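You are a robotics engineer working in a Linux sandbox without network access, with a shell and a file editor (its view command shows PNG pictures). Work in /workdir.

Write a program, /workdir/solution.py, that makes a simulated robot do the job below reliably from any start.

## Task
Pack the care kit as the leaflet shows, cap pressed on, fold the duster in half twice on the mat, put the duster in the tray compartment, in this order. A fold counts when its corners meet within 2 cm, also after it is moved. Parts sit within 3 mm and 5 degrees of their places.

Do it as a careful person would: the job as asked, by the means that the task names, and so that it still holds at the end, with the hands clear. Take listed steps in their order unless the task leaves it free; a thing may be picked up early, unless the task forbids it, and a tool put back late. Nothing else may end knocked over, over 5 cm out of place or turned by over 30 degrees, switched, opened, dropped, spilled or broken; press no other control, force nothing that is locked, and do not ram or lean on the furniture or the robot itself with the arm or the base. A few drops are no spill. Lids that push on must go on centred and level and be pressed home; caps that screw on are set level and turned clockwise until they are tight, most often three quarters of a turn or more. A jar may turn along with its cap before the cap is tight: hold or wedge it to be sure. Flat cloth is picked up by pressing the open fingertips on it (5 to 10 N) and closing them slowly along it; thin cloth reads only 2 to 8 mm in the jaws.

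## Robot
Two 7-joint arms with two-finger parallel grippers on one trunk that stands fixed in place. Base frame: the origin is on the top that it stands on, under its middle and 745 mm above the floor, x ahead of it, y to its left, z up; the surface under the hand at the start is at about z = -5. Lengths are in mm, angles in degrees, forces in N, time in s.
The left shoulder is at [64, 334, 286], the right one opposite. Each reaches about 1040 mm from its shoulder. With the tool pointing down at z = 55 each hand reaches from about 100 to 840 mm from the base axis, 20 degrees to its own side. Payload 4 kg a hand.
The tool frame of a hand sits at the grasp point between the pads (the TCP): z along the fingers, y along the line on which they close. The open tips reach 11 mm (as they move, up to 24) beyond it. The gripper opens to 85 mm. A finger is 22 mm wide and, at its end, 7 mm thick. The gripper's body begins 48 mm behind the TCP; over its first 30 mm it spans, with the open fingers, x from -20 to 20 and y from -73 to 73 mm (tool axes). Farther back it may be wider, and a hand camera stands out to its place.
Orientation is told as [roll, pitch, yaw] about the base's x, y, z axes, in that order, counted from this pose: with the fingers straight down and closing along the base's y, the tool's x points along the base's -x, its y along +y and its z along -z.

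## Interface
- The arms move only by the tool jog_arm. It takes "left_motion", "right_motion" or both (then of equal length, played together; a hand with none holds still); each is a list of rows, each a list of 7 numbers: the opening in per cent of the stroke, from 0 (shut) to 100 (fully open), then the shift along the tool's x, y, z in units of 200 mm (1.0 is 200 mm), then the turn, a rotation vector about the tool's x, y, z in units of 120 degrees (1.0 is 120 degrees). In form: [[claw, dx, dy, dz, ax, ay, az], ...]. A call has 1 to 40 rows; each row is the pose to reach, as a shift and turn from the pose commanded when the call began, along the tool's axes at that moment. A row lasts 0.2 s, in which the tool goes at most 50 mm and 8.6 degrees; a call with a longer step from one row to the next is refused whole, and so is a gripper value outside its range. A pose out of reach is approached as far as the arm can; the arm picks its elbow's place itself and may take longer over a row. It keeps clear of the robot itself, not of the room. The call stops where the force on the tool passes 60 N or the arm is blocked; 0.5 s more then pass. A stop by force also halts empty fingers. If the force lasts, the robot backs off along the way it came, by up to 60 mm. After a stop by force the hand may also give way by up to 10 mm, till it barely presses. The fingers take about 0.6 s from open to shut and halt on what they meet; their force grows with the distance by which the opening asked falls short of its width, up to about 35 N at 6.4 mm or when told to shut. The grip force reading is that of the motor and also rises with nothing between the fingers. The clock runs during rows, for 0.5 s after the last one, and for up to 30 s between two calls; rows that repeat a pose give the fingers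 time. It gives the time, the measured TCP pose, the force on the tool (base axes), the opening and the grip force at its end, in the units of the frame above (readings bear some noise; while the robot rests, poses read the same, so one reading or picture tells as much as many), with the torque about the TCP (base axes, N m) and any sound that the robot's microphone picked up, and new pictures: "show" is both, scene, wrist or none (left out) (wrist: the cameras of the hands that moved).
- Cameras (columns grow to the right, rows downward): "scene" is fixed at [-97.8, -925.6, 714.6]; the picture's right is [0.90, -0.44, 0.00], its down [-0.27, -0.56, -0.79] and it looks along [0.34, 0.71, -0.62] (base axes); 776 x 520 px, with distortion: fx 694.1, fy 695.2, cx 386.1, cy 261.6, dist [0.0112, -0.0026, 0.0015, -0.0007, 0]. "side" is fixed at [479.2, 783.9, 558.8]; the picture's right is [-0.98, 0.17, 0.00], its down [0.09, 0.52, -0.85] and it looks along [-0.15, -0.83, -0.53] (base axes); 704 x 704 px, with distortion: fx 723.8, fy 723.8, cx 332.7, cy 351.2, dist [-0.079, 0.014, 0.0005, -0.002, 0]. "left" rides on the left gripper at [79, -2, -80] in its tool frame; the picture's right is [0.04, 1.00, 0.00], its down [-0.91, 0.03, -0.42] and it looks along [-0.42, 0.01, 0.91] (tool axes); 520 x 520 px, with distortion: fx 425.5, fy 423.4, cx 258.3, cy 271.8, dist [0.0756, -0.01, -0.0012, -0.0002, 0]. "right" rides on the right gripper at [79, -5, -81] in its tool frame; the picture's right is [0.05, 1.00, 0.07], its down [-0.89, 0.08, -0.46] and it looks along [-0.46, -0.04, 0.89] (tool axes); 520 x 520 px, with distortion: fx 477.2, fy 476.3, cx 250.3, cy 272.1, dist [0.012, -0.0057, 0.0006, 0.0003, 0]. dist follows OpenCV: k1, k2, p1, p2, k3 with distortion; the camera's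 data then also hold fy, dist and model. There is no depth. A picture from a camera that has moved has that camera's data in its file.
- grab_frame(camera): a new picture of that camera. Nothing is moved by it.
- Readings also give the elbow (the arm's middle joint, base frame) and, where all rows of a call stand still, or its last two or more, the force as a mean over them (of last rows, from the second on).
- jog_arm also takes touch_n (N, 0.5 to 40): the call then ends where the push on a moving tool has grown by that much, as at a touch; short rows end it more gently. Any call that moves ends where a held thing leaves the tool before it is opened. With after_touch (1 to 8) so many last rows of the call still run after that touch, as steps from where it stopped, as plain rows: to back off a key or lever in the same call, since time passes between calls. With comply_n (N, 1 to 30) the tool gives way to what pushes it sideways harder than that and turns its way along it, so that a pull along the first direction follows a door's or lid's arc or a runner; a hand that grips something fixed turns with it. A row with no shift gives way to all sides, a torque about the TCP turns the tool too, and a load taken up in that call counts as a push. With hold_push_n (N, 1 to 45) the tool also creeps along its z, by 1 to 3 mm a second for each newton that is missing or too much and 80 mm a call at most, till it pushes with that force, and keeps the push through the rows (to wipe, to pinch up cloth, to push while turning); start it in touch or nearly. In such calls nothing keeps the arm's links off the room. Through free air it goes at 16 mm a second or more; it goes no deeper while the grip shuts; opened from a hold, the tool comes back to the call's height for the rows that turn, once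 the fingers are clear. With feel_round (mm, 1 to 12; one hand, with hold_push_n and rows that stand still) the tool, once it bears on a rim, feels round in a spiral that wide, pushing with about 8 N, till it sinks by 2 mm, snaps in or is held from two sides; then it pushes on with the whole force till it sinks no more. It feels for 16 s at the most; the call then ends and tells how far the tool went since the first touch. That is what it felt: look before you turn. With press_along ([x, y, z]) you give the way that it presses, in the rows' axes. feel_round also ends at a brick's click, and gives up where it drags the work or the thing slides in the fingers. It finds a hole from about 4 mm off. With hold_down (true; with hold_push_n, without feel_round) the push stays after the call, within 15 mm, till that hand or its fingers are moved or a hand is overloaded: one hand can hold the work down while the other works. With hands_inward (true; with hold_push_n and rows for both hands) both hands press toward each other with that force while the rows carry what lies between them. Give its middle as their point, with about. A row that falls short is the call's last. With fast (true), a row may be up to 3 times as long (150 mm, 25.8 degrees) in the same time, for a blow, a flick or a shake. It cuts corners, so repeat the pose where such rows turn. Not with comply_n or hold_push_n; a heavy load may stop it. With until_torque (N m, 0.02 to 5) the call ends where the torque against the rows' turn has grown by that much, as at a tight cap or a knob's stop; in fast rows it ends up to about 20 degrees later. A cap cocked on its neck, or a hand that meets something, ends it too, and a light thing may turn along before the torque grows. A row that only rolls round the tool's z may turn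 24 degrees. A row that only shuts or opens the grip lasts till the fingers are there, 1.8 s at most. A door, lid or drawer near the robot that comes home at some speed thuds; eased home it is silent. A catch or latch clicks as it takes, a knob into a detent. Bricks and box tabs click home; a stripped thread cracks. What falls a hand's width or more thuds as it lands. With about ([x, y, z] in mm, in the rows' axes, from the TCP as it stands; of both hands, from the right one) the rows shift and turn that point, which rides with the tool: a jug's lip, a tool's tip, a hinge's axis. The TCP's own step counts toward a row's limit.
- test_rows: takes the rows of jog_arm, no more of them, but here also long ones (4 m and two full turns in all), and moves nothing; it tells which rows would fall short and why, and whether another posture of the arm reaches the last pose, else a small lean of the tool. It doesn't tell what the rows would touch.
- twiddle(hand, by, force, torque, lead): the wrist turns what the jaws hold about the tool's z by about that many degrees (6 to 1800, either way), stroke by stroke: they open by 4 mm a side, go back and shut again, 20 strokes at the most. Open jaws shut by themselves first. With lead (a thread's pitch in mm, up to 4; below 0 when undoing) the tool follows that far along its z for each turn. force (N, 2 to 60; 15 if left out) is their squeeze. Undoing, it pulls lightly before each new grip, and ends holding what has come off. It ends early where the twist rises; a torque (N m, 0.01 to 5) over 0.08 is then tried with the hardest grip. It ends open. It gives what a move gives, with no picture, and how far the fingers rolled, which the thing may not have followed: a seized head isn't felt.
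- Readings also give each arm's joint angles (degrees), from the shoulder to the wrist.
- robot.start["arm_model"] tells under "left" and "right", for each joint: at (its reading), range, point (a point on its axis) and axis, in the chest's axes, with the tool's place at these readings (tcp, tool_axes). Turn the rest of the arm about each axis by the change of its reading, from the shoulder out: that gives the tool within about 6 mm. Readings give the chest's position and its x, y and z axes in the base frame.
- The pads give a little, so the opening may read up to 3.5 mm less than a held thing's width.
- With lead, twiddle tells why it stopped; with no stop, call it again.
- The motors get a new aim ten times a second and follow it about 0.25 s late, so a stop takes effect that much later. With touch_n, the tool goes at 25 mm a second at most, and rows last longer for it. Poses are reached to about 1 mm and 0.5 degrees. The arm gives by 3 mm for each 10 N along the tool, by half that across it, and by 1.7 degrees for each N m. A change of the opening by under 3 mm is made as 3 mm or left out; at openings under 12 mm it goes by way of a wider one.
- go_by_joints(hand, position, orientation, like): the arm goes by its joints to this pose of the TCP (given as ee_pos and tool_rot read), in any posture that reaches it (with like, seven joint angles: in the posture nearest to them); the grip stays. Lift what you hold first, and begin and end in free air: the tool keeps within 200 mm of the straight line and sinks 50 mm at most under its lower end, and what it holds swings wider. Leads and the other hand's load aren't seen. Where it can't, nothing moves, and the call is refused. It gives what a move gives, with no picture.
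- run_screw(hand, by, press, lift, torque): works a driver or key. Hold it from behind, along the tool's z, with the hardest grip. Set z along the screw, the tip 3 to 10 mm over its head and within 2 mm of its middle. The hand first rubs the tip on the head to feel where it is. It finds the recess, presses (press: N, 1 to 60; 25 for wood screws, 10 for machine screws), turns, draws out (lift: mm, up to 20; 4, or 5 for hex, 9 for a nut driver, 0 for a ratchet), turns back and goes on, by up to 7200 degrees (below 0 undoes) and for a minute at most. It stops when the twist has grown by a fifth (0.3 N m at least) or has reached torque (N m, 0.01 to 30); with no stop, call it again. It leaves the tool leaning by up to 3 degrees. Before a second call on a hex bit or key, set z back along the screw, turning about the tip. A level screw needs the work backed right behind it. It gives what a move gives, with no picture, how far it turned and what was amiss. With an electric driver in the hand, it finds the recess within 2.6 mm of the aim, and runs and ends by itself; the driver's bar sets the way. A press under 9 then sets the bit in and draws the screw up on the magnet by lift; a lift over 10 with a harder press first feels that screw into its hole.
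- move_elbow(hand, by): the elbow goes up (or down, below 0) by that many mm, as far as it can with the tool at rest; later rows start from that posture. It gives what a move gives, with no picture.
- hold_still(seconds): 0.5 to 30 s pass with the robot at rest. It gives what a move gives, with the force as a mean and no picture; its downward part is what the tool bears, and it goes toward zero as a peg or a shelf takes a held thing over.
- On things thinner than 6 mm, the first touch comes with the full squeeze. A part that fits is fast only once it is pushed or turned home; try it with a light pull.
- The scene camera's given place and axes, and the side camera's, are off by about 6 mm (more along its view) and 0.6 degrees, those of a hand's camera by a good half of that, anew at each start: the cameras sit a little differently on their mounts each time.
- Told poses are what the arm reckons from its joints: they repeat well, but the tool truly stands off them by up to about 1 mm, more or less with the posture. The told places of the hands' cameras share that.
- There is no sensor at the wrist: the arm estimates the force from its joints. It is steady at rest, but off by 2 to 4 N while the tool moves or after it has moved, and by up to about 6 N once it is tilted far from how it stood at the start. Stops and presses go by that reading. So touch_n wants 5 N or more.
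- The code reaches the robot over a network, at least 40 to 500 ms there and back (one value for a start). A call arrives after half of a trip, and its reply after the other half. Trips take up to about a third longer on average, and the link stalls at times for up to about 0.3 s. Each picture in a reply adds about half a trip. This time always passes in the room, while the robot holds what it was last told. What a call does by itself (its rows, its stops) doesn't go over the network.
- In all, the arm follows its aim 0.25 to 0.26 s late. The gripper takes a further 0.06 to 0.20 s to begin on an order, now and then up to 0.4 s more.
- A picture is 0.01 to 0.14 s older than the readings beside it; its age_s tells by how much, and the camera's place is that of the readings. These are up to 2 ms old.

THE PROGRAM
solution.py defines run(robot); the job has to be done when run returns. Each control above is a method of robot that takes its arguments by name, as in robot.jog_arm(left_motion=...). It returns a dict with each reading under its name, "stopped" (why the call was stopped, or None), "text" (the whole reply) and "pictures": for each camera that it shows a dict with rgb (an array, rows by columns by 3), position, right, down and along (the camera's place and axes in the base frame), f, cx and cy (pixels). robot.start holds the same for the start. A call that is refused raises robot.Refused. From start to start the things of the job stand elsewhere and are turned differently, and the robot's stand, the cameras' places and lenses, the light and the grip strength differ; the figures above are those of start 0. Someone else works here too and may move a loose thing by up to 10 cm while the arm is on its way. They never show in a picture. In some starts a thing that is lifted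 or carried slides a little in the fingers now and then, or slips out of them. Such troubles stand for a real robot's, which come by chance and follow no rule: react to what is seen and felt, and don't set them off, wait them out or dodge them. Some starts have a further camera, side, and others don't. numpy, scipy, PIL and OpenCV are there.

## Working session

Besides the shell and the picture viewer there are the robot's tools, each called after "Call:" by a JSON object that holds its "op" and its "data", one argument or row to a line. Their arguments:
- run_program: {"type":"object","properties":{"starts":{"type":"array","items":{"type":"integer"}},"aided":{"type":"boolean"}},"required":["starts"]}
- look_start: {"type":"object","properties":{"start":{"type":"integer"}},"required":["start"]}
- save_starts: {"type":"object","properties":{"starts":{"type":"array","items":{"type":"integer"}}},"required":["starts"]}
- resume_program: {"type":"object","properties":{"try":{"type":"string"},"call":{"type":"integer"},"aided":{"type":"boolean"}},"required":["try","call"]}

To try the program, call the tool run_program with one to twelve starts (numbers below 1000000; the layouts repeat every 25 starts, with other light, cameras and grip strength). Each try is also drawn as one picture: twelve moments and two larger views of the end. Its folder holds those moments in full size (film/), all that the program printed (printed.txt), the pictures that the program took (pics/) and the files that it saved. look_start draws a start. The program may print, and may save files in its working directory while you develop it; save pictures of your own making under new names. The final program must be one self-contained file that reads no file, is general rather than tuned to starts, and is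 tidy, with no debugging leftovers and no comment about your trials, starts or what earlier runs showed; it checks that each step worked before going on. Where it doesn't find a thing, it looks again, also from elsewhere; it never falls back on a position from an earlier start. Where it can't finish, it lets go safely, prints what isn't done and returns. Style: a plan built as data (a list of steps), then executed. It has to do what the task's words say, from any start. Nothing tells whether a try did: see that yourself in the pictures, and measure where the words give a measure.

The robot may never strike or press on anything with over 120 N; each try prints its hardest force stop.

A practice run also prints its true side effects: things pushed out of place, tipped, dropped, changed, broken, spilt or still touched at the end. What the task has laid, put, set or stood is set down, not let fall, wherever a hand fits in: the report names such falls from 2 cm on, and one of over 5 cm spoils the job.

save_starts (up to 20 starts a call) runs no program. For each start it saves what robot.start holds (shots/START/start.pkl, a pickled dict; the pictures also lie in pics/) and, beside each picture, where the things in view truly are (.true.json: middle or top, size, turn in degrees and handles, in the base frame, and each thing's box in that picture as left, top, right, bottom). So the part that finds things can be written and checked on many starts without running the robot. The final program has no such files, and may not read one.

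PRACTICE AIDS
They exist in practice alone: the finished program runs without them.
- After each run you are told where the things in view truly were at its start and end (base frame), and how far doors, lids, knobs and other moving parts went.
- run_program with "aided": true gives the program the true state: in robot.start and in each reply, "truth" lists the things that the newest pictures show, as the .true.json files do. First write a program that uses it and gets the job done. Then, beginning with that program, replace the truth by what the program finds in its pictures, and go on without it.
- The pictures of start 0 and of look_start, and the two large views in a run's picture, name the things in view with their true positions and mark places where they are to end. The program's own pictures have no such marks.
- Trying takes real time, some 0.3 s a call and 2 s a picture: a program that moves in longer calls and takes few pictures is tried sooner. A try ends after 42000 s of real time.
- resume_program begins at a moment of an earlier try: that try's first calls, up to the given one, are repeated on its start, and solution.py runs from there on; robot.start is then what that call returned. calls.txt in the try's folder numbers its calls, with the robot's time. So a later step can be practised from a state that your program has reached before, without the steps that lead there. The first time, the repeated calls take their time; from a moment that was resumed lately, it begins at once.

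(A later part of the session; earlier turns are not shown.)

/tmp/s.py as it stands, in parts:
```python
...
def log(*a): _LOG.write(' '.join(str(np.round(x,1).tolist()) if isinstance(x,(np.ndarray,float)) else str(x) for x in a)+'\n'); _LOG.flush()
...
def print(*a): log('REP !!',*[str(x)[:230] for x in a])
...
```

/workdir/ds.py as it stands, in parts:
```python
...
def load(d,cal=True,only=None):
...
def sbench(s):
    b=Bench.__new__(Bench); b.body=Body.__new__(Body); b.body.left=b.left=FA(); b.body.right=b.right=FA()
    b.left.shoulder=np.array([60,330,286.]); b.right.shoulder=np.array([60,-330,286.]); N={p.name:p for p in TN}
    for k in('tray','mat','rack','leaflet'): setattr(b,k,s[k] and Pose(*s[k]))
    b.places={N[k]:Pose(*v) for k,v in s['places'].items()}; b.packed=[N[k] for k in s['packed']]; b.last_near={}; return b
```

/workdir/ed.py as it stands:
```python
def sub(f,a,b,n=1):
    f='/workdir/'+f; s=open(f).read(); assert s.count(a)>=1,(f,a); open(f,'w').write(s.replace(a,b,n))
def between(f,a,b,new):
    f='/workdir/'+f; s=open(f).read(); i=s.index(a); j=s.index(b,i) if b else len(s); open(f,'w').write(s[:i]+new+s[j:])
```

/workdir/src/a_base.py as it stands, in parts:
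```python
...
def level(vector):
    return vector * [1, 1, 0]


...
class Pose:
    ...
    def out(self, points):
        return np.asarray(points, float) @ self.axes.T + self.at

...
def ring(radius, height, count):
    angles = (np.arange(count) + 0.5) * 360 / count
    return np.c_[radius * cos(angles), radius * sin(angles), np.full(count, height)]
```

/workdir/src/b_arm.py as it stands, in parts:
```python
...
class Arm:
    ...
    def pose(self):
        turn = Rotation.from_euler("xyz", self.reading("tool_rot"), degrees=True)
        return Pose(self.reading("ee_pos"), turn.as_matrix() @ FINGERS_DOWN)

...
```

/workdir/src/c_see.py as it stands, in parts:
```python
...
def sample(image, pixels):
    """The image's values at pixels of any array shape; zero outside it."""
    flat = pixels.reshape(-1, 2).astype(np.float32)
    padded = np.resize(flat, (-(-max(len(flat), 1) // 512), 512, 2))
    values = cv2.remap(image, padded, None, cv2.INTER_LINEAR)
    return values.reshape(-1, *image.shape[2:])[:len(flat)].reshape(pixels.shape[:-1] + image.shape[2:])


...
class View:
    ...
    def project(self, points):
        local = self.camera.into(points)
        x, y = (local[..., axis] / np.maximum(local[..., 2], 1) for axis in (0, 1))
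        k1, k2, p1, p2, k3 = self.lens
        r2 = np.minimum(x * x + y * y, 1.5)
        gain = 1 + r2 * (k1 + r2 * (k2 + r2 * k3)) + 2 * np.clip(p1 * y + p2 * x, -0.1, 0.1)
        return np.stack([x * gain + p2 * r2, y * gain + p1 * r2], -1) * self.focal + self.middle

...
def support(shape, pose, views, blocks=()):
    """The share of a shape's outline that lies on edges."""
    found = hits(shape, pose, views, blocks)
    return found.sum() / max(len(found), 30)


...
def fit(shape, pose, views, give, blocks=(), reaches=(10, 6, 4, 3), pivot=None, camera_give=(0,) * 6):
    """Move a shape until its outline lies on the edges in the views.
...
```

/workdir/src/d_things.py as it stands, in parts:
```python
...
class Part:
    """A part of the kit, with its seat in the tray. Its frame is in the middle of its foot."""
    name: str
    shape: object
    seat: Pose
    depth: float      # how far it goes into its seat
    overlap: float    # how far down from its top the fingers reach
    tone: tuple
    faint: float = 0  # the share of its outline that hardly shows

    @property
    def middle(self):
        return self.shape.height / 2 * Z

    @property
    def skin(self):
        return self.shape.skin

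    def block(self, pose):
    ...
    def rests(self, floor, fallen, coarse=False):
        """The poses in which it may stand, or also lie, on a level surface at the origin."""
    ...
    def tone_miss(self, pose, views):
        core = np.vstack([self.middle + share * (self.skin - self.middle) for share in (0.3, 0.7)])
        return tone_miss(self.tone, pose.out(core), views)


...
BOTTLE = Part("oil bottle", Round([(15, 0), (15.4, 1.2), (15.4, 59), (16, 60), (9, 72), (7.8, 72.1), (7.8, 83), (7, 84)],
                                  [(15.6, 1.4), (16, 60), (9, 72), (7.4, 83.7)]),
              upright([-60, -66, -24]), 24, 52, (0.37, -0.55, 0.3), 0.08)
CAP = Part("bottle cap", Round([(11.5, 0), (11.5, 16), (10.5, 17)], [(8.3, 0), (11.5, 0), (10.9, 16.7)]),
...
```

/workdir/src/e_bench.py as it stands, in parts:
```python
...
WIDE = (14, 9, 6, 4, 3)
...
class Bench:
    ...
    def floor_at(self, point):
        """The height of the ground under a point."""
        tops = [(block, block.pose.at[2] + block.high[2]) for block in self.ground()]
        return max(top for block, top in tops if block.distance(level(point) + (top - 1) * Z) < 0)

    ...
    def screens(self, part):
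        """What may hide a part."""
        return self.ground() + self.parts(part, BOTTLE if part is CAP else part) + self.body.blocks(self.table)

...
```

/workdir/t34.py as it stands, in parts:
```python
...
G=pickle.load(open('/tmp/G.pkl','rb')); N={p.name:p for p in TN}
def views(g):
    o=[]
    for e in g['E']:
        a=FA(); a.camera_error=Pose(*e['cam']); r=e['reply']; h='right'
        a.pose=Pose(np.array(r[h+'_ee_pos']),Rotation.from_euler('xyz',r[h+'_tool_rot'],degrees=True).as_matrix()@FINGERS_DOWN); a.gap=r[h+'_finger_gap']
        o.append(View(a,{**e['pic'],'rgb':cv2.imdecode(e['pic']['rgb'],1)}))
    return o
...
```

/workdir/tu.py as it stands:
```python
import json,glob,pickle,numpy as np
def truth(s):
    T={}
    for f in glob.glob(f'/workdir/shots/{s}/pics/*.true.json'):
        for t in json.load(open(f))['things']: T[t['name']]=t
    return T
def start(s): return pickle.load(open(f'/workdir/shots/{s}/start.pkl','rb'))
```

```bash
cd /workdir && cat src/f_pack.py
```

```text
# ---------------------------------------------------------------------------------------------
# Packing
# ---------------------------------------------------------------------------------------------

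PICK_MARGIN, DROP_MARGIN = 14, 8
PECKS = sorted(product(np.arange(-4, 5) * 1.2, np.arange(-2, 3) * 1.1), key=lambda aside: np.hypot(*np.multiply(aside, (1, 2))))


@dataclass(frozen=True)
class Transfer:
    """A way to move a part: its poses before and after, and the tool's pose in the part's frame."""
    cost: float
    source: Pose
    target: Pose
    grip: Pose


def width_in(part, grip):
    """How wide a part is between the fingers."""
    return 2 * part.shape.half[int(abs(grip.axes[1, 1]) > 0.5)]


def fingertips(tool, gap):
    return tool.out([(x, y, tip_reach(gap)) for x in (-PAD_HALF_WIDTH, PAD_HALF_WIDTH) for y in (-gap / 2, gap / 2)])


def grip_on(bench, part, pose, yaw, pitch):
    """The tool's pose in a part's frame that holds it by its upper end, with the tips off the ground."""
    axes = hand_axes(yaw, pitch)
    width = width_in(part, Pose(Z, axes))
    beyond_middle = part.middle[2] - part.overlap + 10 * abs(cos(pitch)) + PAD_HALF_WIDTH * abs(sin(pitch))
    pads = part.middle + np.sign(90 - abs(pitch)) * beyond_middle * Z
    tool = pose @ Pose(pads - axes[:, 2] * (tip_reach(width) - 10), axes)
    short = bench.floor_at(pose.out(pads)) + 1.5 - fingertips(tool, width)[:, 2].min()
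    return pose.inverse() @ (tool + max(short, 0) * Z)


def site_cost(arm, tool, gap, blocks, rise):
    """How awkward it is to bring the tool straight down to a pose; infinite if it can't be done."""
    lean = np.degrees(np.arctan2(tool.axes[2, 0], -tool.axes[2, 2]))
    if abs(tool.axes[2, 1]) > 0.2 or not -48 < lean < 62:
        return np.inf
    poses = [tool + height * Z for height in np.linspace(0, rise, 3)]
    slack = min(map(arm.slack, poses))
    if slack < 1:
        return np.inf
    lowest = fingertips(tool, gap)[:, 2].min()
    room = arm.clearance(poses, [block for block in blocks if block.top > lowest - 0.5], gap, np.empty((0, 3)))
    if room < 1:
        return np.inf
    twist, bend, roll = abs(arm.joints_for(tool)[4:])
    return (2 * max(0, 8 - slack) + 0.3 * max(0, 14 - room) ** 2 + 0.3 * abs(lean)
            + 0.15 * twist + max(0, 15 - bend) + 0.05 * roll)


def turns_of(part, pose):
    """The poses in which a part looks the same, turned about its own axis."""
    if part.shape.rough:
        return [pose, pose @ upright(np.zeros(3), 180)]
    return [pose @ upright(np.zeros(3), bearing(pose.axes[2]) + yaw) for yaw in range(0, 360, 10)]


def plan_transfer(bench, part, source, target):
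    """The handiest way to take a part from one pose to another in one grip, if there is one."""
    arm, best = bench.right, Transfer(np.inf, source, target, None)
    rise = part.overlap + 30
    at_source, at_target = bench.blocks(arm, part), bench.blocks(arm, part, BOTTLE if part is CAP else part)
    sources = [source, part.turned(source, 180 * Y)] if part in EITHER_END_UP else [source]
    for pitch in sorted(range(-180, 180, 5), key=abs):
        for end_up, yaw in product(sources, (0, 90) if part.shape.rough else (0,)):
            if target.axes[2, 2] > 0.9 and (0.6 * abs(pitch) >= best.cost or abs(pitch) > 60):
                continue
            width = width_in(part, upright(Z, yaw))
            picks = [(pose, grip_on(bench, part, pose, yaw, pitch)) for pose in turns_of(part, end_up)
                     if abs((pose.axes @ hand_axes(yaw))[2, 1]) < 0.2]
            costs = [site_cost(arm, pose @ grip, width + PICK_MARGIN, at_source, rise) for pose, grip in picks]
            if min(costs, default=np.inf) < best.cost:
                pose, grip = picks[np.argmin(costs)]
                for goal in turns_of(part, target):
                    cost = min(costs) + site_cost(arm, goal @ grip + 4 * Z, width + DROP_MARGIN, at_target, rise)
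                    if cost < best.cost:
                        best = Transfer(cost, pose, goal, grip)
    return best if best.grip else None


def table_rests(bench, part, source):
    """Poses for a part, standing or lying, at a few bare places on the table within the right arm's reach."""
    blocks, shoulder = bench.ground()[1:] + bench.parts(part) + bench.room(), bench.right.shoulder
    spots = bench.tray.out(list(product(range(-260, 170, 20), range(-300, 110, 20), [-TRAY_HEIGHT])))
    room = np.min([block.distance(spots + Z) for block in blocks], 0)
    merit = np.minimum(room, 80) - 0.15 * abs(norm(level(spots - shoulder)) - 400) - 0.1 * norm(spots - bench.tray.at)
    chosen = []
    for index in np.argsort(-merit):
        if room[index] > 45 and all(norm(spots[index] - other) > 110 for other in chosen):
            chosen.append(spots[index])
    lying = spin(-bearing(source.axes[:, 2]) * Z) @ source.axes if abs(source.axes[2, 2]) < 0.05 else spin(90 * Y)
    turns = [(np.eye(3), 0), (np.eye(3), 90)] + [(lying, yaw) for yaw in range(0, 360, 45)]
    return [part.rest(spot, spin((bearing(shoulder - spot) + yaw) * Z) @ axes)
            for spot in chosen[:3] for axes, yaw in turns]


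def plan_detour(bench, part, source):
    """The first of up to three transfers that take a part to its seat by way of rests on the table."""
    goals, rests = [bench.tray @ part.seat], table_rests(bench, part, source)
    for _ in range(2):
        onward = [(rest, first_transfer(bench, part, rest, goals[:3])) for rest in rests]
        goals = [rest for rest, _ in sorted((each for each in onward if each[1]), key=lambda each: each[1].cost)]
        if transfer := first_transfer(bench, part, source, goals):
            return transfer
    return None


def first_transfer(bench, part, source, targets):
    return next(filter(None, (plan_transfer(bench, part, source, target) for target in targets)), None)


def drag_clear(bench, part):
    """Draw a part that can't be gripped a little toward free room, under the shut fingertips."""
    arm, pose = bench.right, bench.places[part]
    skin, blocks = pose.out(part.skin), bench.blocks(arm, part)
    top = level(pose.out(part.middle)) + (skin[:, 2].max() + tip_reach(0)) * Z
    walls = [block for block in blocks if block.top > skin[:, 2].min() + 4]
    ways = sorted(ring(1.0, 0, 24), key=lambda way: -min(wall.distance(skin + 20 * way).min() for wall in walls))
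    for way, lead, pitch, turn in product(ways[:9], (-8, -4, 0, 4), (0, -15, 15, -30), (0, 180)):
        tool = Pose(top + lead * way, hand_axes(bearing(way) + turn, pitch))
        tool = tool + -level(tip_reach(0) * tool.axes[:, 2])
        if site_cost(arm, tool, 0, blocks, 50) < np.inf:
            arm.set_gap(0)
            arm.travel(tool + 50 * Z, bench.blocks(arm))
            arm.settle(tool + 10 * Z)
            arm.move(tool + -6 * Z, step=1, touch_n=5)
            arm.move(arm.aim + 2 * (9 - lead) * way, step=3)
            arm.move(arm.aim + 50 * Z, step=15)
            return


def approach(bench, part, transfer):
    """Bring the open hand over a part and see that it is still there. Gives its pose, if it is."""
    arm, width = bench.right, width_in(part, transfer.grip)
    above = transfer.source @ transfer.grip + (part.overlap + 30) * Z
    arm.set_gap(width + PICK_MARGIN)
    arm.travel(above, bench.blocks(arm))
    arm.move(above)
    pose, score = bench.judge(part, [transfer.source], [arm.look()], reaches=WIDE)[0]
    return pose if score > LIKELY - 0.1 else None


def shut_on(arm, part, width):
    arm.move((arm.aim, width), (arm.aim, width - 6), (arm.aim, 0), rows=2, dwell=2)
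    if abs(arm.gap + 1.5 - width) > 4.5:
        raise Trouble(f"the fingers did not shut on the {part.name}")


def grip_seen(part, grip, view, blocks=()):
    """The grip on a held part as a picture shows it: the part may have slid down or swung between the pads."""
    tool, across = view.tool, grip.axes[:, 1]
    held = tool @ grip.inverse()
    pivot = grip.out((tip_reach(width_in(part, grip)) - 12) * Z)
    best, most = held, 0.3
    for (swung, swing), slide in product(((False, 0), (True, 0), (True, -7), (True, 7)), range(-9, 18, 3)):
        shift, turn, doubt = (1, 6, 0.22) if swung else (0.2, 0.3, 0)
        give = np.r_[np.where(abs(across) > 0.5, 0.4, shift) + 4 * abs(held.axes[2]), 0.15 + turn * abs(across)]
        guess = held @ Pose(0 * Z, spin(swing * across)) + -slide * Z
        pose = fit(part.shape, guess, [view], give, blocks, pivot=pivot)
        share = support(part.shape, pose, [view], blocks) - 0.005 * norm(pose.at - held.at) - doubt
        if share > most:
            best, most = pose, share
    return best.inverse() @ tool


def pull_out(arm, part):
    """Lift a gripped part. One that sits tight is drawn out slowly, by a steady pull that the pads can bear."""
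    start, steady = arm.aim, np.clip(0.55 * arm.reading("finger_force"), 10, 18)
    pulls = [steady, 0]
    while max(pulls[-4:]) > steady / 2 and len(pulls) < 70 and arm.pose.at[2] < start.at[2] + 36:
        arm.move(arm.aim + 0.3 * (steady - pulls[-1]) * Z, rows=2, dwell=2)
        pulls.append(-arm.reading("force")[2])
    arm.move(start + 45 * Z, step=10, dwell=2)
    arm.check()
    if -arm.reading("force")[2] > 10:
        raise Trouble(f"the {part.name} does not come out")


def pick(bench, part, pose, grip):
    """Take a part from above and lift it. Gives the grip on it."""
    arm, tool, width = bench.right, pose @ grip, width_in(part, grip)
    arm.settle(Pose(level(tool.at) + arm.aim.at[2] * Z, tool.axes))
    if not arm.move(tool, step=5, touch_n=9) and arm.pose.at[2] > tool.at[2] + 3:
        raise Trouble(f"the fingers met something above the {part.name}")
    grip = grip @ upright(tool.into(arm.pose.at) * [1, 0, 1])
    shut_on(arm, part, width)
    pull_out(arm, part)
    arm.load = grip.into(part.skin[::3])
    return grip_seen(part, grip, look_at_load(arm, part, grip), bench.ground())


def look_at_load(arm, part, grip):
    if arm.gap < width_in(part, grip) - 6:
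        raise Trouble(f"the {part.name} slipped out of the fingers")
    return arm.look()


def hover(bench, part, target, grip):
    """Hold a part over its seat and see again how both lie. Gives the seat's pose and the grip."""
    arm = bench.right
    arm.settle(target @ grip + (part.depth + 22) * Z)
    view = look_at_load(arm, part, grip)
    grip = grip_seen(part, grip, view)
    screens = bench.parts() + [part.block(view.tool @ grip.inverse())]
    tray = fit(TRAY, bench.tray, [view], (5, 5, 0.3, 0, 0, 0.7), screens, WIDE, level(part.seat.at))
    if support(TRAY, tray, [view], screens) < 0.4:
        bench.tray_moved = True
        raise Trouble("the tray is not where it was")
    target, bench.tray = tray @ bench.tray.inverse() @ target, tray
    return target, grip


def insert(bench, part, target, grip):
    """Lower a held part into its seat; where it lands on the rim, try again a little aside."""
    arm = bench.right
    arm.travel(target @ grip + (part.depth + 30) * Z, bench.blocks(arm))
    for count in (7, 25):
        target, grip = hover(bench, part, target, grip)
        home, clear = target @ grip, part.depth + 7
        lowest = max(-3, bench.tray.at[2] + 1.5 - fingertips(home, arm.gap)[:, 2].min())
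        for along, across in PECKS[:count]:
            aside = along * np.cross(home.axes[:, 1], Z) + across * home.axes[:, 1]
            arm.settle(home + aside + clear * Z)
            arm.move(home + aside + lowest * Z, step=1.5, touch_n=6)
            height = arm.pose.at[2] - home.at[2]
            if height < max(part.depth / 2 + 0.5, lowest + 3):
                return
            clear = max(height, part.depth - 1) + 2.5
    arm.move(arm.aim + 15 * Z)
    raise Trouble(f"the {part.name} did not go into its seat")


def release(bench, rise):
    """Open the right hand a little and take it straight up."""
    arm = bench.right
    arm.load = np.empty((0, 3))
    arm.set_gap(arm.gap + DROP_MARGIN, 3)
    arm.move(arm.aim + rise * Z, step=15)


def set_down(bench, part, target, grip):
    """Put a held part down on the table."""
    arm = bench.right
    arm.travel(target @ grip + 30 * Z, bench.blocks(arm))
    arm.move(target @ grip + -4 * Z, step=2.5, touch_n=6)
    release(bench, part.overlap + 30)
    bench.lose(part, target.at)


def press_home(bench, part, most):
    """Press on a part in its seat with the shut fingertips, harder and harder until it snaps or the most."""
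    arm, top = bench.right, bench.places[part].out(2 * part.middle)
    blocks = bench.blocks(arm, part)
    tools = [Pose(top + tip_reach(0) * Z, hand_axes(yaw)) for yaw in range(0, 360, 15)]
    tool = min(tools, key=lambda tool: site_cost(arm, tool + -8 * Z, 0, blocks, 40))
    arm.set_gap(0)
    arm.travel(tool + 25 * Z, bench.blocks(arm))
    arm.settle(tool + 8 * Z)
    arm.move(tool + -(part.depth + 3) * Z, step=2, touch_n=7)
    push(arm, most)
    arm.move(tool + 30 * Z, step=10)


def push(arm, most):
    """Bear down in small steps until something snaps or the force is reached, then ease off."""
    for _ in range(14):
        arm.move(arm.aim + -2 * Z, step=1, dwell=1)
        if "snap" in arm.body.reply["text"] or arm.reading("force")[2] > most:
            break
    arm.move(arm.pose, step=3)


def proud_by(bench, part):
    """How far a part in its seat stands above its place."""
    arm, seat = bench.right, bench.tray @ part.seat
    arm.set_gap(STROKE)
    views = [view for turn in (-50, 50) for view in bench.look_at(arm, seat.out(2 * part.middle), 220, turn, -15, part)]
    bench.tray = fit(TRAY, bench.tray, views, (5, 5, 0.3, 0, 0, 1), bench.parts(part) + [part.block(seat)], WIDE)
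    seat = bench.tray @ part.seat
    guesses = [seat + rise * Z for rise in np.arange(0, part.depth, 4)]
    bench.places[part], score = bench.judge(part, guesses, views, (0.6, 0.6, 3, 1, 1, 1))[0]
    if score < LIKELY - 0.1:
        bench.lose(part, seat.at)
        raise Trouble(f"the {part.name} is not in its seat")
    return bench.places[part].at[2] - seat.at[2]


def in_seat(bench, part):
    off = (bench.tray @ part.seat).inverse() @ bench.places[part]
    if part in EITHER_END_UP and off.axes[2, 2] < 0:
        off = part.turned(off, 180 * Y)
    return norm(off.at[:2]) < 2.5 and off.at[2] < part.depth - 4 and off.axes[2, 2] > cos(5)


def advance(bench, part):
    """Take a part to its seat or, where that can't be done in one grip, bring it into a better pose for it."""
    arm, source = bench.right, bench.places[part]
    direct = plan_transfer(bench, part, source, bench.tray @ part.seat)
    transfer = direct or plan_detour(bench, part, source)
    if not transfer:
        drag_clear(bench, part)
    pose = transfer and approach(bench, part, transfer)
    bench.lose(part, source.at)
    if not pose:
        return
    try:
        grip = pick(bench, part, pose, transfer.grip)
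        if direct:
            insert(bench, part, transfer.target, grip)
            if part is CAP:
                push(arm, 20)
            release(bench, part.overlap + 30)
            bench.places[part] = bench.tray @ part.seat
        else:
            set_down(bench, part, transfer.target, grip)
    except Trouble:
        if len(arm.load) and arm.gap > 8:
            set_down(bench, part, pose, transfer.grip)
        else:
            bench.lose(part, arm.pose.at)
            release(bench, 40)
        raise


def pack(bench, _attempt, part):
    """Take a part to its seat in the tray and see that it is home."""
    if bench.tray_moved:
        bench.find_tray(bench.look_around(OVERVIEW, 600, 0))
    for _ in range(6):
        if part not in bench.places:
            bench.search(part)
        if in_seat(bench, part):
            break
        advance(bench, part)
    else:
        raise Trouble(f"the {part.name} could not be taken to its seat")
    for force in (30, 45, 52):
        if proud_by(bench, part) < (1.5 if part is CAP else 2.2):
            break
        press_home(bench, part, force)
    else:
        if proud_by(bench, part) > 3:
            raise Trouble(f"the {part.name} does not go home")
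    bench.packed.append(part)
```

```bash
cd /workdir && awk '/^#181 /,/^#215 /' runs/078_start61/log.txt | grep -E 'TR|PIC' | cut -c1-200 | head -30; grep -E 'REP !!' runs/078_start61/log.txt | cut -c1-140; cat > t41.py <<'E'
import pickle,cv2,numpy as np,glob
D=pickle.load(open(f'runs/078_start61/data.pkl','rb'))
ims=[cv2.imdecode(d['pic']['rgb'],1)[:,:,::-1] for d in D if 181<d['n']<222 and ('confirm' in d['tag'] or 'approach' in d['tag'] or 'pick' in d['tag'])][:4]
cv2.imwrite('v/m.png',np.vstack([np.hstack(ims[:2]),np.hstack(ims[2:])]))
E
python3 t41.py; cat t33.py t34.py
```

```text
#189 PIC right pack/search/surveys
#192 PIC right pack/search/surveys
#195 PIC right pack/search/surveys
TR judge ['search', 'sightings'] oil bottle [0.29, 0.29, 0.2] [22.8, -2.6, -0.8] tilt 90 90 (1.6s)
TR judge ['search', 'sightings'] oil bottle [0.6, 0.45, 0.49] [33.7, 4.4, 22.2] tilt 158 90 (3.0s)
TR judge ['search', 'sightings'] oil bottle [0.52, 0.52, 0.46] [33.1, 6.5, 16.3] tilt 164 90 (1.2s)
#198 PIC right pack/search/confirm
#201 PIC right pack/search/confirm
TR judge ['confirm', 'sightings'] oil bottle [0.46, 0.46, 0.35] [23.2, -2.0, -0.7] tilt 90 90 (1.2s)
TR judge ['confirm', 'sightings'] oil bottle [0.51, 0.44, 0.43] [23.2, -2.2, 0.6] tilt 92 90 (3.0s)
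TR judge ['confirm', 'sightings'] oil bottle [0.52, 0.51, 0.51] [23.2, -2.2, 0.4] tilt 92 90 (0.7s)
TR plan_transfer oil bottle 39.5 pitch -45 (0.7s)
#205 PIC right pack/advance/approach
TR judge ['advance', 'approach'] oil bottle [0.5] [22.7, -2.3, -0.7] tilt 91 90 (0.0s)
REP !! pack the oil bottle: the right arm was stopped: stopped in row 7 (right hand): the held thing left the tool; the commanded pose is no
REP !! pack the oil bottle: the oil bottle did not go into its seat
REP !! pack the oil bottle: the right arm was stopped: stopped in row 5 (right hand): the held thing left the tool; the commanded pose is no
REP !! pack the oil bottle: the oil bottle was not found
REP !! pack the oil bottle: the oil bottle was not found
REP !! pack the oil bottle: the oil bottle was not found
REP !! Not done: pack the oil bottle; pack the bottle cap; pack the white wax stick; pack the walnut wax stick; pack the beech wax stick; pa
from ds import *
import re
# index of picture groups with the part they are about
G=[]
for d in runs(34,37,54,58,65,73):
    try: D=pickle.load(open(d+'/data.pkl','rb')); S=pickle.load(open(d+'/states.pkl','rb'))
    except Exception as e: print(d,e); continue
    byn={e['n']:e for e in D}; T={}; TT={}
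    for e in D: T={**T,**{t['name']:t for t in e['truth'] or []}}; TT[e['n']]=T
    cur=[]; cnt={}
    for l in open(d+'/log.txt'):
        m=re.match(r'#(\d+) PIC right (\S+)',l)
        if m:
            if cur and byn[cur[-1]]['tag']!=m[2]: cur=[]
            cur.append(int(m[1]))
        m=re.match(r"TR judge \[.*?\] ([a-z ]+) \[",l)
        if m and cur:
            tag=byn[cur[0]]['tag']; kind=[k for k in('confirm','approach','proud_by','look_around','surveys') if k in tag]
            if kind and 'search' in tag or kind and kind[0]!='look_around':
                k=[k for k in S if S[k]['n']<cur[0]][-1]; s=dict(S[k])
                if s['rack'] is None:
                    nx=[x for x in S.values() if x['rack'] is not None]
                    if nx: s['rack']=nx[0]['rack']; s['places']={n:p for n,p in nx[0]['places'].items() if 'stick' in n or 'brush' in n}
                cnt[kind[0],m[1]]=cnt.get((kind[0],m[1]),0)+1
                if s['rack'] is not None and cnt[kind[0],m[1]]<=(14 if kind[0]=='confirm' else 3):
                    G.append(dict(d=d[14:].replace('_start',':'),kind=kind[0],part=m[1],E=[byn[n] for n in cur],T=TT[cur[-1]],s=s,tag=tag))
            cur=[]
pickle.dump(G,open('/tmp/G.pkl','wb'))
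from collections import Counter
print(Counter((g['kind'],'search' in g['tag']) for g in G))
print(Counter((g['kind'],g['part']) for g in G if 'search' in g['tag']))
print(G[0]['T']['wax brush'])
from ds import *
from multiprocessing import Pool
cv2.setNumThreads(1)
G=pickle.load(open('/tmp/G.pkl','rb')); N={p.name:p for p in TN}
def views(g):
    o=[]
    for e in g['E']:
        a=FA(); a.camera_error=Pose(*e['cam']); r=e['reply']; h='right'
        a.pose=Pose(np.array(r[h+'_ee_pos']),Rotation.from_euler('xyz',r[h+'_tool_rot'],degrees=True).as_matrix()@FINGERS_DOWN); a.gap=r[h+'_finger_gap']
        o.append(View(a,{**e['pic'],'rgb':cv2.imdecode(e['pic']['rgb'],1)}))
    return o
def target(V):
    A=[np.eye(3)-np.outer(*[unit(v.told.axes@(Z-.08*Y))]*2) for v in V]
    return np.linalg.lstsq(sum(A),sum(a@v.told.at for a,v in zip(A,V)),rcond=None)[0] if len(V)>1 else V[0].told.out(250*(Z-.08*Y))
def one(i):
    g=G[i]; V=views(g); p=N[g['part']]; b=sbench(g['s']); was=b.places.pop(p,None); t=g['T'][TN[p]]; c=np.array(t['centre']); fallen='search' in g['tag']
    err=lambda q:round(norm(q.out(p.middle)-c),1)
    if g['kind']=='confirm':
        m=target(V); guess=b.judge(p,[r+level(m) for r in p.rests(b.floor_at(m),fallen,True)],V)[0][0]
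        it=iter([V,[]]); b.look_at=lambda*a,**k:next(it); J=[]; j=b.sightings
        def jj(*a,**k): r=j(*a,**k); J.extend(r); return r
        b.sightings=jj; import ds; ds.LIKELY=-9; b.confirm(p,guess,fallen); ds.LIKELY=LIKELY
        q=b.places[p]; return i,err(q),[s for x,s in J if x is q][0],round(norm(level(m-c))),t['tilt']
    if g['kind'] in('surveys','look_around'):
        m,span=(target(V),230) if g['kind']=='surveys' else (b.right.shoulder+300*X,620)
        S=b.sightings(p,V,m,span,True); U=[]
        for q,s in S:
            if all(norm(q.at-u.at)>20 for u,_ in U): U.append((q,s))
        k=[k for k,(q,s) in enumerate(U) if err(q)<25]
        return i,k[0] if k else -1,U[k[0]][1] if k else 0,round(max([s for q,s in U if err(q)>25],default=0),2),t['tilt'],sum(v.sees(c[None])[0] for v in V)
    if t['tilt']<3:
        q,s=b.judge(p,[tpose(g['T'],TN[p])],V,*([(0.6,0.6,3,1,1,1)] if g['kind']=='proud_by' else [None,WIDE]))[0]; return i,err(q),s
    return i,0,1
if __name__=='__main__':
    K=sys.argv[1].split(',')
    R=Pool(2).map(one,[i for i,g in enumerate(G) if g['kind'] in K],4)
    pickle.dump(R,open('/tmp/R.pkl','wb'))
    for k in K:
        print(k)
        for n in N:
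            r=[x for x in R if G[x[0]]['kind']==k and G[x[0]]['part']==n]
            if not r: continue
            if k in('surveys','look_around'): print(' ',n,*['%d:r%d %.2f/%.2f t%d v%d;'%x for x in r]); continue
            ok=sorted(x[2] for x in r if x[1]<4); bad=sorted((x for x in r if x[1]>=4),key=lambda x:-x[2])
            print(' ',n,len(ok),'low',np.array(ok[:4]),'med %.2f'%np.median(ok),'| bad',len(bad),*['%d:e%.0f %.2f'%x[:3]+str(x[3:]).replace(' ','') for x in bad[:5]])
```

View /workdir/v/m.png

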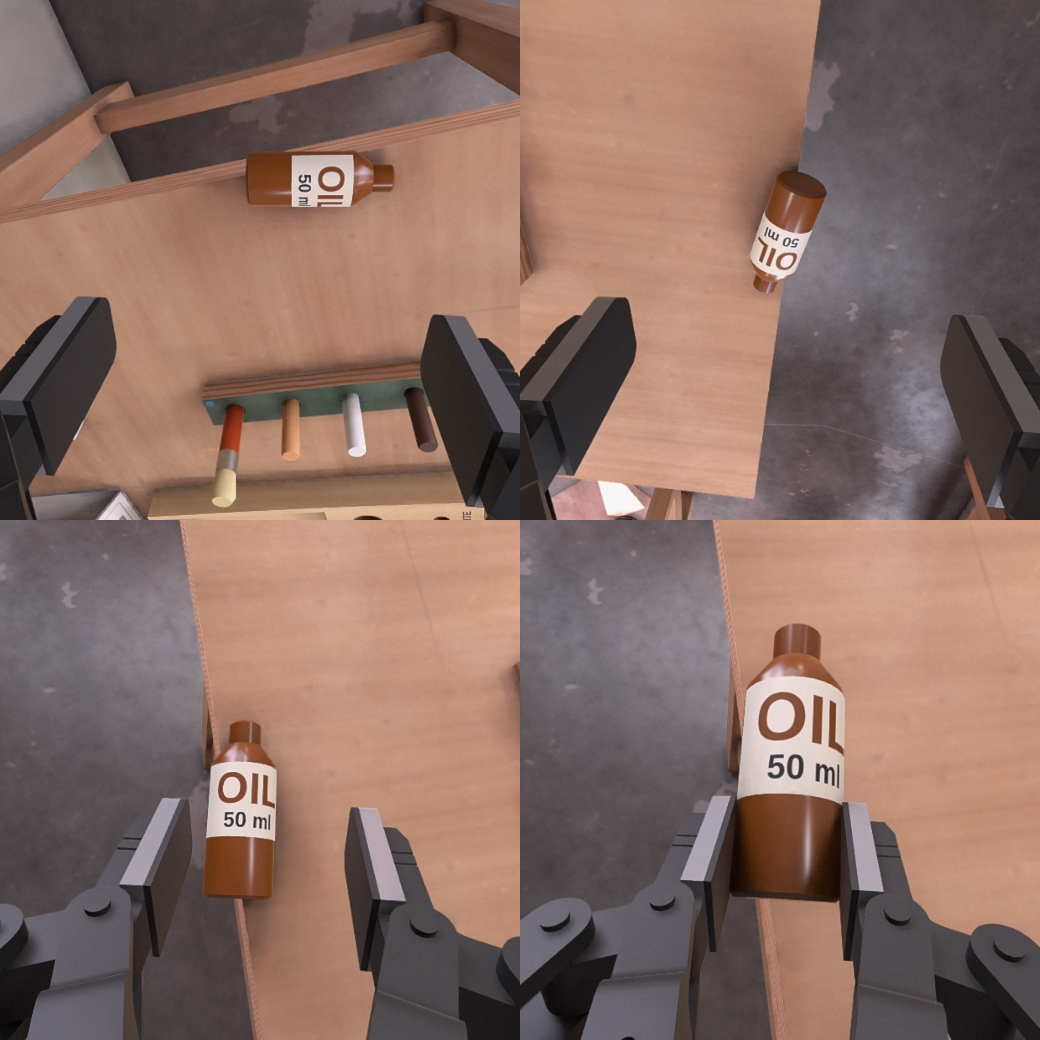

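```bash
cd /workdir && cat ds.py | cut -c1-250; sed -i 's/runs(34,37,54,58,65,73)/runs(34,37,54,58,65,73,78)/' t33.py; python3 t33.py | head -3 | cut -c1-700; cat > t42.py <<'E'
from t34 import *
for i,g in enumerate(G):
    if g['part']=='oil bottle' and g['kind']=='confirm':
        V=views(g); t=g['T']['oil bottle']
        if t['tilt']>5:
            print(i,g['d'],{k:t[k] for k in t if k in('tilt','centre','own_z','turn','axis')})
print(t)
E
python3 t42.py
```

```text
import sys,pickle,glob,time; sys.path.insert(0,'/workdir')
for f in sorted(glob.glob('/workdir/src/[a-z]_*.py')): exec(compile(open(f).read(),f,'exec'))
np.set_printoptions(precision=2,suppress=True,linewidth=170)
class FA:
    def __init__(s): s.camera_error=upright(np.zeros(3)); s.name='right'
RUNS=sorted(glob.glob('/workdir/runs/032_*'),key=lambda d:int(d.split('start')[1]))
def load(d,cal=True,only=None):
    a=FA(); o=[]; T={}
    if cal: a.camera_error=Pose(*pickle.load(open(d+'/cal.pkl','rb'))['cam'])
    for e in pickle.load(open(d+'/data.pkl','rb')):
        T={**T,**{t['name']:t for t in e['truth'] or []}}
        if e['hand']!='right' or (only and not e['tag'].startswith(only)): continue
        r=e['reply']; a.pose=Pose(np.array(r['right_ee_pos']),Rotation.from_euler('xyz',r['right_tool_rot'],degrees=True).as_matrix()@FINGERS_DOWN); a.gap=r['right_finger_gap']
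        v=View(a,{**e['pic'],'rgb':cv2.imdecode(e['pic']['rgb'],1)}); v.tag=e['tag']; v.T=T; v.e=e; o.append(v)
    return o
def ttray(T): t=T['wooden tray']; return upright([*t['centre'][:2],t['foot_top_z'][1]],t['yaw']+90)
def tpose(T,n): t=T[n]; return upright([*t['centre'][:2],t['foot_top_z'][0]],t['yaw'])
def draw(v,items,size=None,crop=None,blocks=(),text=''):
    im=v.rgb[...,::-1].copy(); k=1; o=np.zeros(2)
    if crop is not None:
        c=v.project(crop[0]); r=crop[1]*v.focal[0]/norm(v.camera.at-crop[0]); k=size/2/r; o=c-r
    elif size: k=size/520
    size=size or 520
    im=cv2.warpAffine(im,np.array([[k,0,-k*o[0]],[0,k,-k*o[1]]]),(size,size),flags=cv2.INTER_CUBIC); im=np.clip(im*min(2,230/max(1,np.percentile(im,99))),0,255).astype(np.uint8)
    for j,(shape,pose) in enumerate(items):
        P=shape.outline(pose.into(v.camera.at))[0]; P=pose.out(P); P=P[v.sees(P,blocks)]
        for p in (v.project(P)-o)*k: cv2.circle(im,tuple((p*8).astype(int)),8,[(255,0,255),(0,255,0),(255,255,0),(0,0,255)][j%4],-1,cv2.LINE_AA,3)
    cv2.putText(im,text,(2,12),0,.42,(0,0,255),1); return im
def save(o,cols):
    o=list(o)
    while len(o)%cols: o.append(o[0]*0)
    cv2.imwrite('/workdir/v/m.png',np.vstack([np.hstack(o[i:i+cols]) for i in range(0,len(o),cols)]))
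TN={p:('small wax tin' if p is TIN else p.name) for p in LOOSE+RACKED}
from tu import truth
def fbench(d):
    b=Bench.__new__(Bench); b.body=Body.__new__(Body); b.body.left=b.left=FA(); b.body.right=b.right=FA()
    b.left.shoulder=np.array([60,330,286.]); b.right.shoulder=np.array([60,-330,286.])
    b.tray=Pose(*pickle.load(open(d+'/cal.pkl','rb'))['tray']); b.mat=b.rack=b.leaflet=None; b.places={}; b.packed=[]
    return b
def runs(*ns): return [d for n in ns for d in sorted(glob.glob('/workdir/runs/%03d_*'%n),key=lambda d:int(d.split('start')[1]))]
def load2(d,pat=''):
    import re; o=[]; T={}
    for e in pickle.load(open(d+'/data.pkl','rb')):
        T={**T,**{t['name']:t for t in e['truth'] or []}}
        if not re.search(pat,e['tag']): continue
        a=FA(); h=a.name=e['hand']; a.camera_error=Pose(*e['cam']); r=e['reply']
        a.pose=Pose(np.array(r[h+'_ee_pos']),Rotation.from_euler('xyz',r[h+'_tool_rot'],degrees=True).as_matrix()@FINGERS_DOWN); a.gap=r[h+'_finger_gap']
        v=View(a,{**e['pic'],'rgb':cv2.imdecode(e['pic']['rgb'],1)}); v.tag=e['tag']; v.T=T; v.n=e['n']; v.e=e; o.append(v)
    return o
def step_at(d,n):
    S=pickle.load(open(d+'/states.pkl','rb')); k=[k for k in S if S[k]['n']<n][-1]; return k,S[k]
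def sbench(s):
    b=Bench.__new__(Bench); b.body=Body.__new__(Body); b.body.left=b.left=FA(); b.body.right=b.right=FA()
    b.left.shoulder=np.array([60,330,286.]); b.right.shoulder=np.array([60,-330,286.]); N={p.name:p for p in TN}
    for k in('tray','mat','rack','leaflet'): setattr(b,k,s[k] and Pose(*s[k]))
    b.places={N[k]:Pose(*v) for k,v in s['places'].items()}; b.packed=[N[k] for k in s['packed']]; b.last_near={}; return b
Counter({('approach', False): 441, ('proud_by', False): 410, ('confirm', False): 220, ('confirm', True): 90, ('surveys', True): 32, ('look_around', True): 13})
Counter({('confirm', 'oil bottle'): 34, ('confirm', 'bottle cap'): 23, ('confirm', 'wax brush'): 16, ('surveys', 'oil bottle'): 11, ('confirm', 'cork block'): 8, ('look_around', 'oil bottle'): 7, ('surveys', 'bottle cap'): 6, ('surveys', 'cork block'): 6, ('confirm', 'wax tin'): 5, ('surveys', 'wax tin'): 4, ('surveys', 'wax brush'): 4, ('confirm', 'beech wax stick'): 3, ('look_around', 'bottle cap'): 3, ('look_around', 'wax brush'): 3, ('confirm', 'walnut wax stick'): 1, ('surveys', 'beech wax stick'): 1})
{'name': 'wax brush', 'centre': [241.0, -361.0, 48.0], 'size': [19.0, 19.0, 90.0], 'yaw': -92.0, 'tilt': 0, 'foot_top_z': [3.0, 93.0]}
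444 065:31 {'centre': [277.0, -418.0, 39.0], 'tilt': 90}
446 065:31 {'centre': [277.0, -417.0, 39.0], 'tilt': 90}
448 065:31 {'centre': [276.0, -418.0, 39.0], 'tilt': 90}
449 065:31 {'centre': [266.0, -424.0, 39.0], 'tilt': 90}
451 065:31 {'centre': [266.0, -679.0, 9.0], 'tilt': 90}
453 065:31 {'centre': [267.0, -675.0, 9.0], 'tilt': 90}
454 065:31 {'centre': [268.0, -676.0, 9.0], 'tilt': 90}
455 065:31 {'centre': [267.0, -676.0, 9.0], 'tilt': 90}
456 065:31 {'centre': [267.0, -675.0, 9.0], 'tilt': 90}
457 065:31 {'centre': [268.0, -676.0, 9.0], 'tilt': 90}
458 065:31 {'centre': [268.0, -676.0, 9.0], 'tilt': 90}
459 065:31 {'centre': [267.0, -676.0, 9.0], 'tilt': 90}
460 065:31 {'centre': [267.0, -676.0, 9.0], 'tilt': 90}
1080 078:61 {'centre': [332.0, -639.0, 15.0], 'tilt': 90}
1083 078:61 {'centre': [334.0, -639.0, 14.0], 'tilt': 90}
1087 078:61 {'centre': [337.0, -966.0, -725.0], 'tilt': 90}
1088 078:61 {'centre': [337.0, -966.0, -725.0], 'tilt': 90}
1089 078:61 {'centre': [337.0, -966.0, -725.0], 'tilt': 90}
1091 078:61 {'centre': [337.0, -966.0, -725.0], 'tilt': 90}
1092 078:61 {'centre': [337.0, -966.0, -725.0], 'tilt': 90}
1093 078:61 {'centre': [337.0, -966.0, -725.0], 'tilt': 90}
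1095 078:61 {'centre': [337.0, -966.0, -725.0], 'tilt': 90}
1096 078:61 {'centre': [337.0, -966.0, -725.0], 'tilt': 90}
1097 078:61 {'centre': [337.0, -966.0, -725.0], 'tilt': 90}
1098 078:61 {'centre': [337.0, -966.0, -725.0], 'tilt': 90}
1099 078:61 {'centre': [337.0, -966.0, -725.0], 'tilt': 90}
{'name': 'oil bottle', 'centre': [173.0, -186.0, 33.0], 'size': [32.0, 32.0, 84.0], 'yaw': -149.0, 'tilt': 0, 'foot_top_z': [-9.0, 75.0]}
```

```bash
cd /workdir && cat > t42.py <<'E'
from t34 import *
p=BOTTLE
for i in (444,449,451,455,1080,1083):
    g=G[i]; V=views(g); t=g['T']['oil bottle']; b=sbench(g['s']); b.places.pop(p,None); c=np.array(t['centre'])
    C=[]
    for r in p.rests(b.floor_at(c),True,True)[1:]:
        q=fit(p.shape,r+level(c),V,(1,3,3,8,0,0),b.screens(p),WIDE); C.append((support(p.shape,q,V,b.screens(p)),q))
    s,q=max(C,key=lambda x:x[0])
    def tn(P):
        o=[]
        for v in V:
            *col,sp=np.median(sample(v.grain,v.project(q.out(P))),0)+3; o.append(((col[0]-col[2])/sum(col),np.log(np.mean(col)/np.median(v.soft[::8,::8])),sp/np.mean(col)))
        return np.median(o,0)
    print(i,'%.2f'%s,q.out(p.middle)-c,'miss %.2f'%p.tone_miss(q,V),'foot',tn(ring(7,14,12)),'label',tn(ring(7,45,12)),'neck',tn(ring(3,72,12)))
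E
python3 t42.py
```

```text
444 0.67 [-0.18  0.03 -0.33] miss 0.95 foot [ 0.28 -0.03  0.22] label [0.14 0.3  0.19] neck [ 0.42 -0.2   0.25]
449 0.53 [-0.31  0.77 -1.38] miss 0.43 foot [ 0.33 -0.18  0.22] label [ 0.31 -0.1   0.24] neck [ 0.44 -0.24  0.24]
451 0.53 [-0.56 -0.09 -0.79] miss 0.53 foot [ 0.36 -0.13  0.25] label [0.3  0.02 0.24] neck [ 0.43 -0.14  0.22]
455 0.56 [ 0.54  0.68 -0.84] miss 0.53 foot [ 0.35 -0.14  0.23] label [ 0.31 -0.    0.25] neck [ 0.43 -0.14  0.24]
1080 0.74 [ 0.88  0.46 -0.48] miss 1.83 foot [ 0.35 -0.3   0.22] label [0.06 0.51 0.38] neck [0.16 0.22 0.54]
1083 0.73 [-0.06  0.51  0.13] miss 1.78 foot [ 0.35 -0.29  0.19] label [0.05 0.51 0.36] neck [0.15 0.29 0.44]
```

```bash
cd /workdir && grep -c REFUSED runs/0[5-9]*/log.txt | grep -v ':0'; sed -n 539,556p runs/078_start69/log.txt | cut -c1-150; python3 - <<'E'
from ed import *
sub('src/d_things.py','''    faint: float = 0  # the share of its outline that hardly shows
''','''    faint: float = 0  # the share of its outline that hardly shows
    bare: float = 1   # the share of its height below its label
''')
sub('src/d_things.py','''        return tone_miss(self.tone, pose.out(core), views)''','''        return min(tone_miss(self.tone, pose.out(core * [1, 1, share]), views) for share in {1, self.bare})''')
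sub('src/d_things.py','(0.37, -0.55, 0.3), 0.08)','(0.37, -0.55, 0.3), 0.08, 0.35)')
E
time python3 t34.py confirm,surveys,look_around | grep -E 'bottle |^[a-z]' | grep -v cap | cut -c1-900
```

```text
runs/078_start69/log.txt:1
#445 t752.2 jog l  [111.4, 471.1, 450.5] [-0.1, -0.1, -110.2] F [1.2, 0.0, 0.7] gap 55.2 0.0 q [-67, -21, 2, 96, 1, 105, -1] 
#445 t752.2 jog r  [378.4, 94.0, 131.9] [0.0, -0.3, 100.6] F [0.3, 0.1, 0.5] gap 54.8 0.0 q [53, 39, 0, 84, -1, 57, -132] 
#446 t753.0 go_ l  [111.4, 471.1, 450.5] [0.0, -0.1, -110.2] F [1.2, 0.1, 0.7] gap 55.2 0.0 q [-67, -21, 2, 96, 1, 105, -1] 
#447 t754.5 jog r  [378.3, 93.6, 131.0] [0.1, -0.3, 100.6] F [0.1, 0.0, 0.9] gap 84.8 0.0 q [53, 39, 0, 84, -1, 57, -132] 
#448 t760.1 go_ r  [366.1, 205.0, 361.6] [-0.1, 9.9, -155.9] F [-0.1, -1.2, 1.7] gap 84.8 0.1 q [62, 39, -2, 41, 8, 92, -39] 
#449 t760.8 jog r  [366.3, 205.1, 361.4] [-0.1, 9.9, -155.4] F [0.0, -1.4, 1.7] gap 84.8 0.0 q [62, 39, -2, 41, 8, 92, -39] 
#450 PIC right fold_first/find_cloth/find_cloth
#451 t765.5 go_ r  [351.1, 194.6, 362.4] [0.0, 9.8, -85.5] F [0.7, -1.2, 1.9] gap 84.8 0.0 q [57, 36, -2, 47, -4, 89, 36] 
#452 t766.2 jog r  [351.1, 194.6, 362.2] [-0.1, 9.8, -85.5] F [0.7, -1.1, 1.9] gap 84.8 0.1 q [57, 36, -2, 47, -4, 89, 36] 
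#453 PIC right fold_first/find_cloth/find_cloth
REP > uster  [[-140,135],[-140,-135],[137,-136],[138,135]] d [-7,17] s0.66 y1.20/0.17
#454 t768.7 jog r  [351.0, 194.6, 362.3] [0.0, 9.8, -85.5] F [0.6, -1.2, 2.1] gap 54.8 0.0 q [57, 36, -2, 47, -4, 89, 36] 
#455 t778.0 go_ r  [378.8, 94.2, 94.8] [0.0, -0.2, 100.6] F [-0.1, -1.4, 1.6] gap 54.8 0.1 q [53, 42, 0, 86, 0, 52, -132] 
#456 t779.1 jog l  [111.4, 471.1, 450.5] [0.0, -0.1, -110.2] F [1.2, 0.0, 0.6] gap 55.2 0.1 q [-67, -21, 2, 96, 1, 105, -1] 
#457 t786.5 go_ l  [337.6, 316.0, 94.3] [0.0, 0.0, 100.4] F [1.2, 0.5, 2.5] gap 55.2 0.0 q [1, 19, -2, 134, 2, 27, 75] 
#458 t787.5 jog l  [337.4, 316.5, 69.2] [0.0, 0.0, 100.4] F [-0.5, -1.5, 0.0] gap 55.2 0.1 q [1, 23, -2, 136, 2, 21, 75] 
#458 t787.5 jog r  [377.8, 93.6, 69.5] [0.0, -0.2, 100.6] F [1.1, -0.6, 1.8] gap 54.8 0.0 q [53, 44, 0, 87, 0, 48, -132] 
#459 PIC right fold_first/check_unmoved
Still running in the background as job /tmp/bash_jobs.1000/4bf485342e24 (pid 23532).
```

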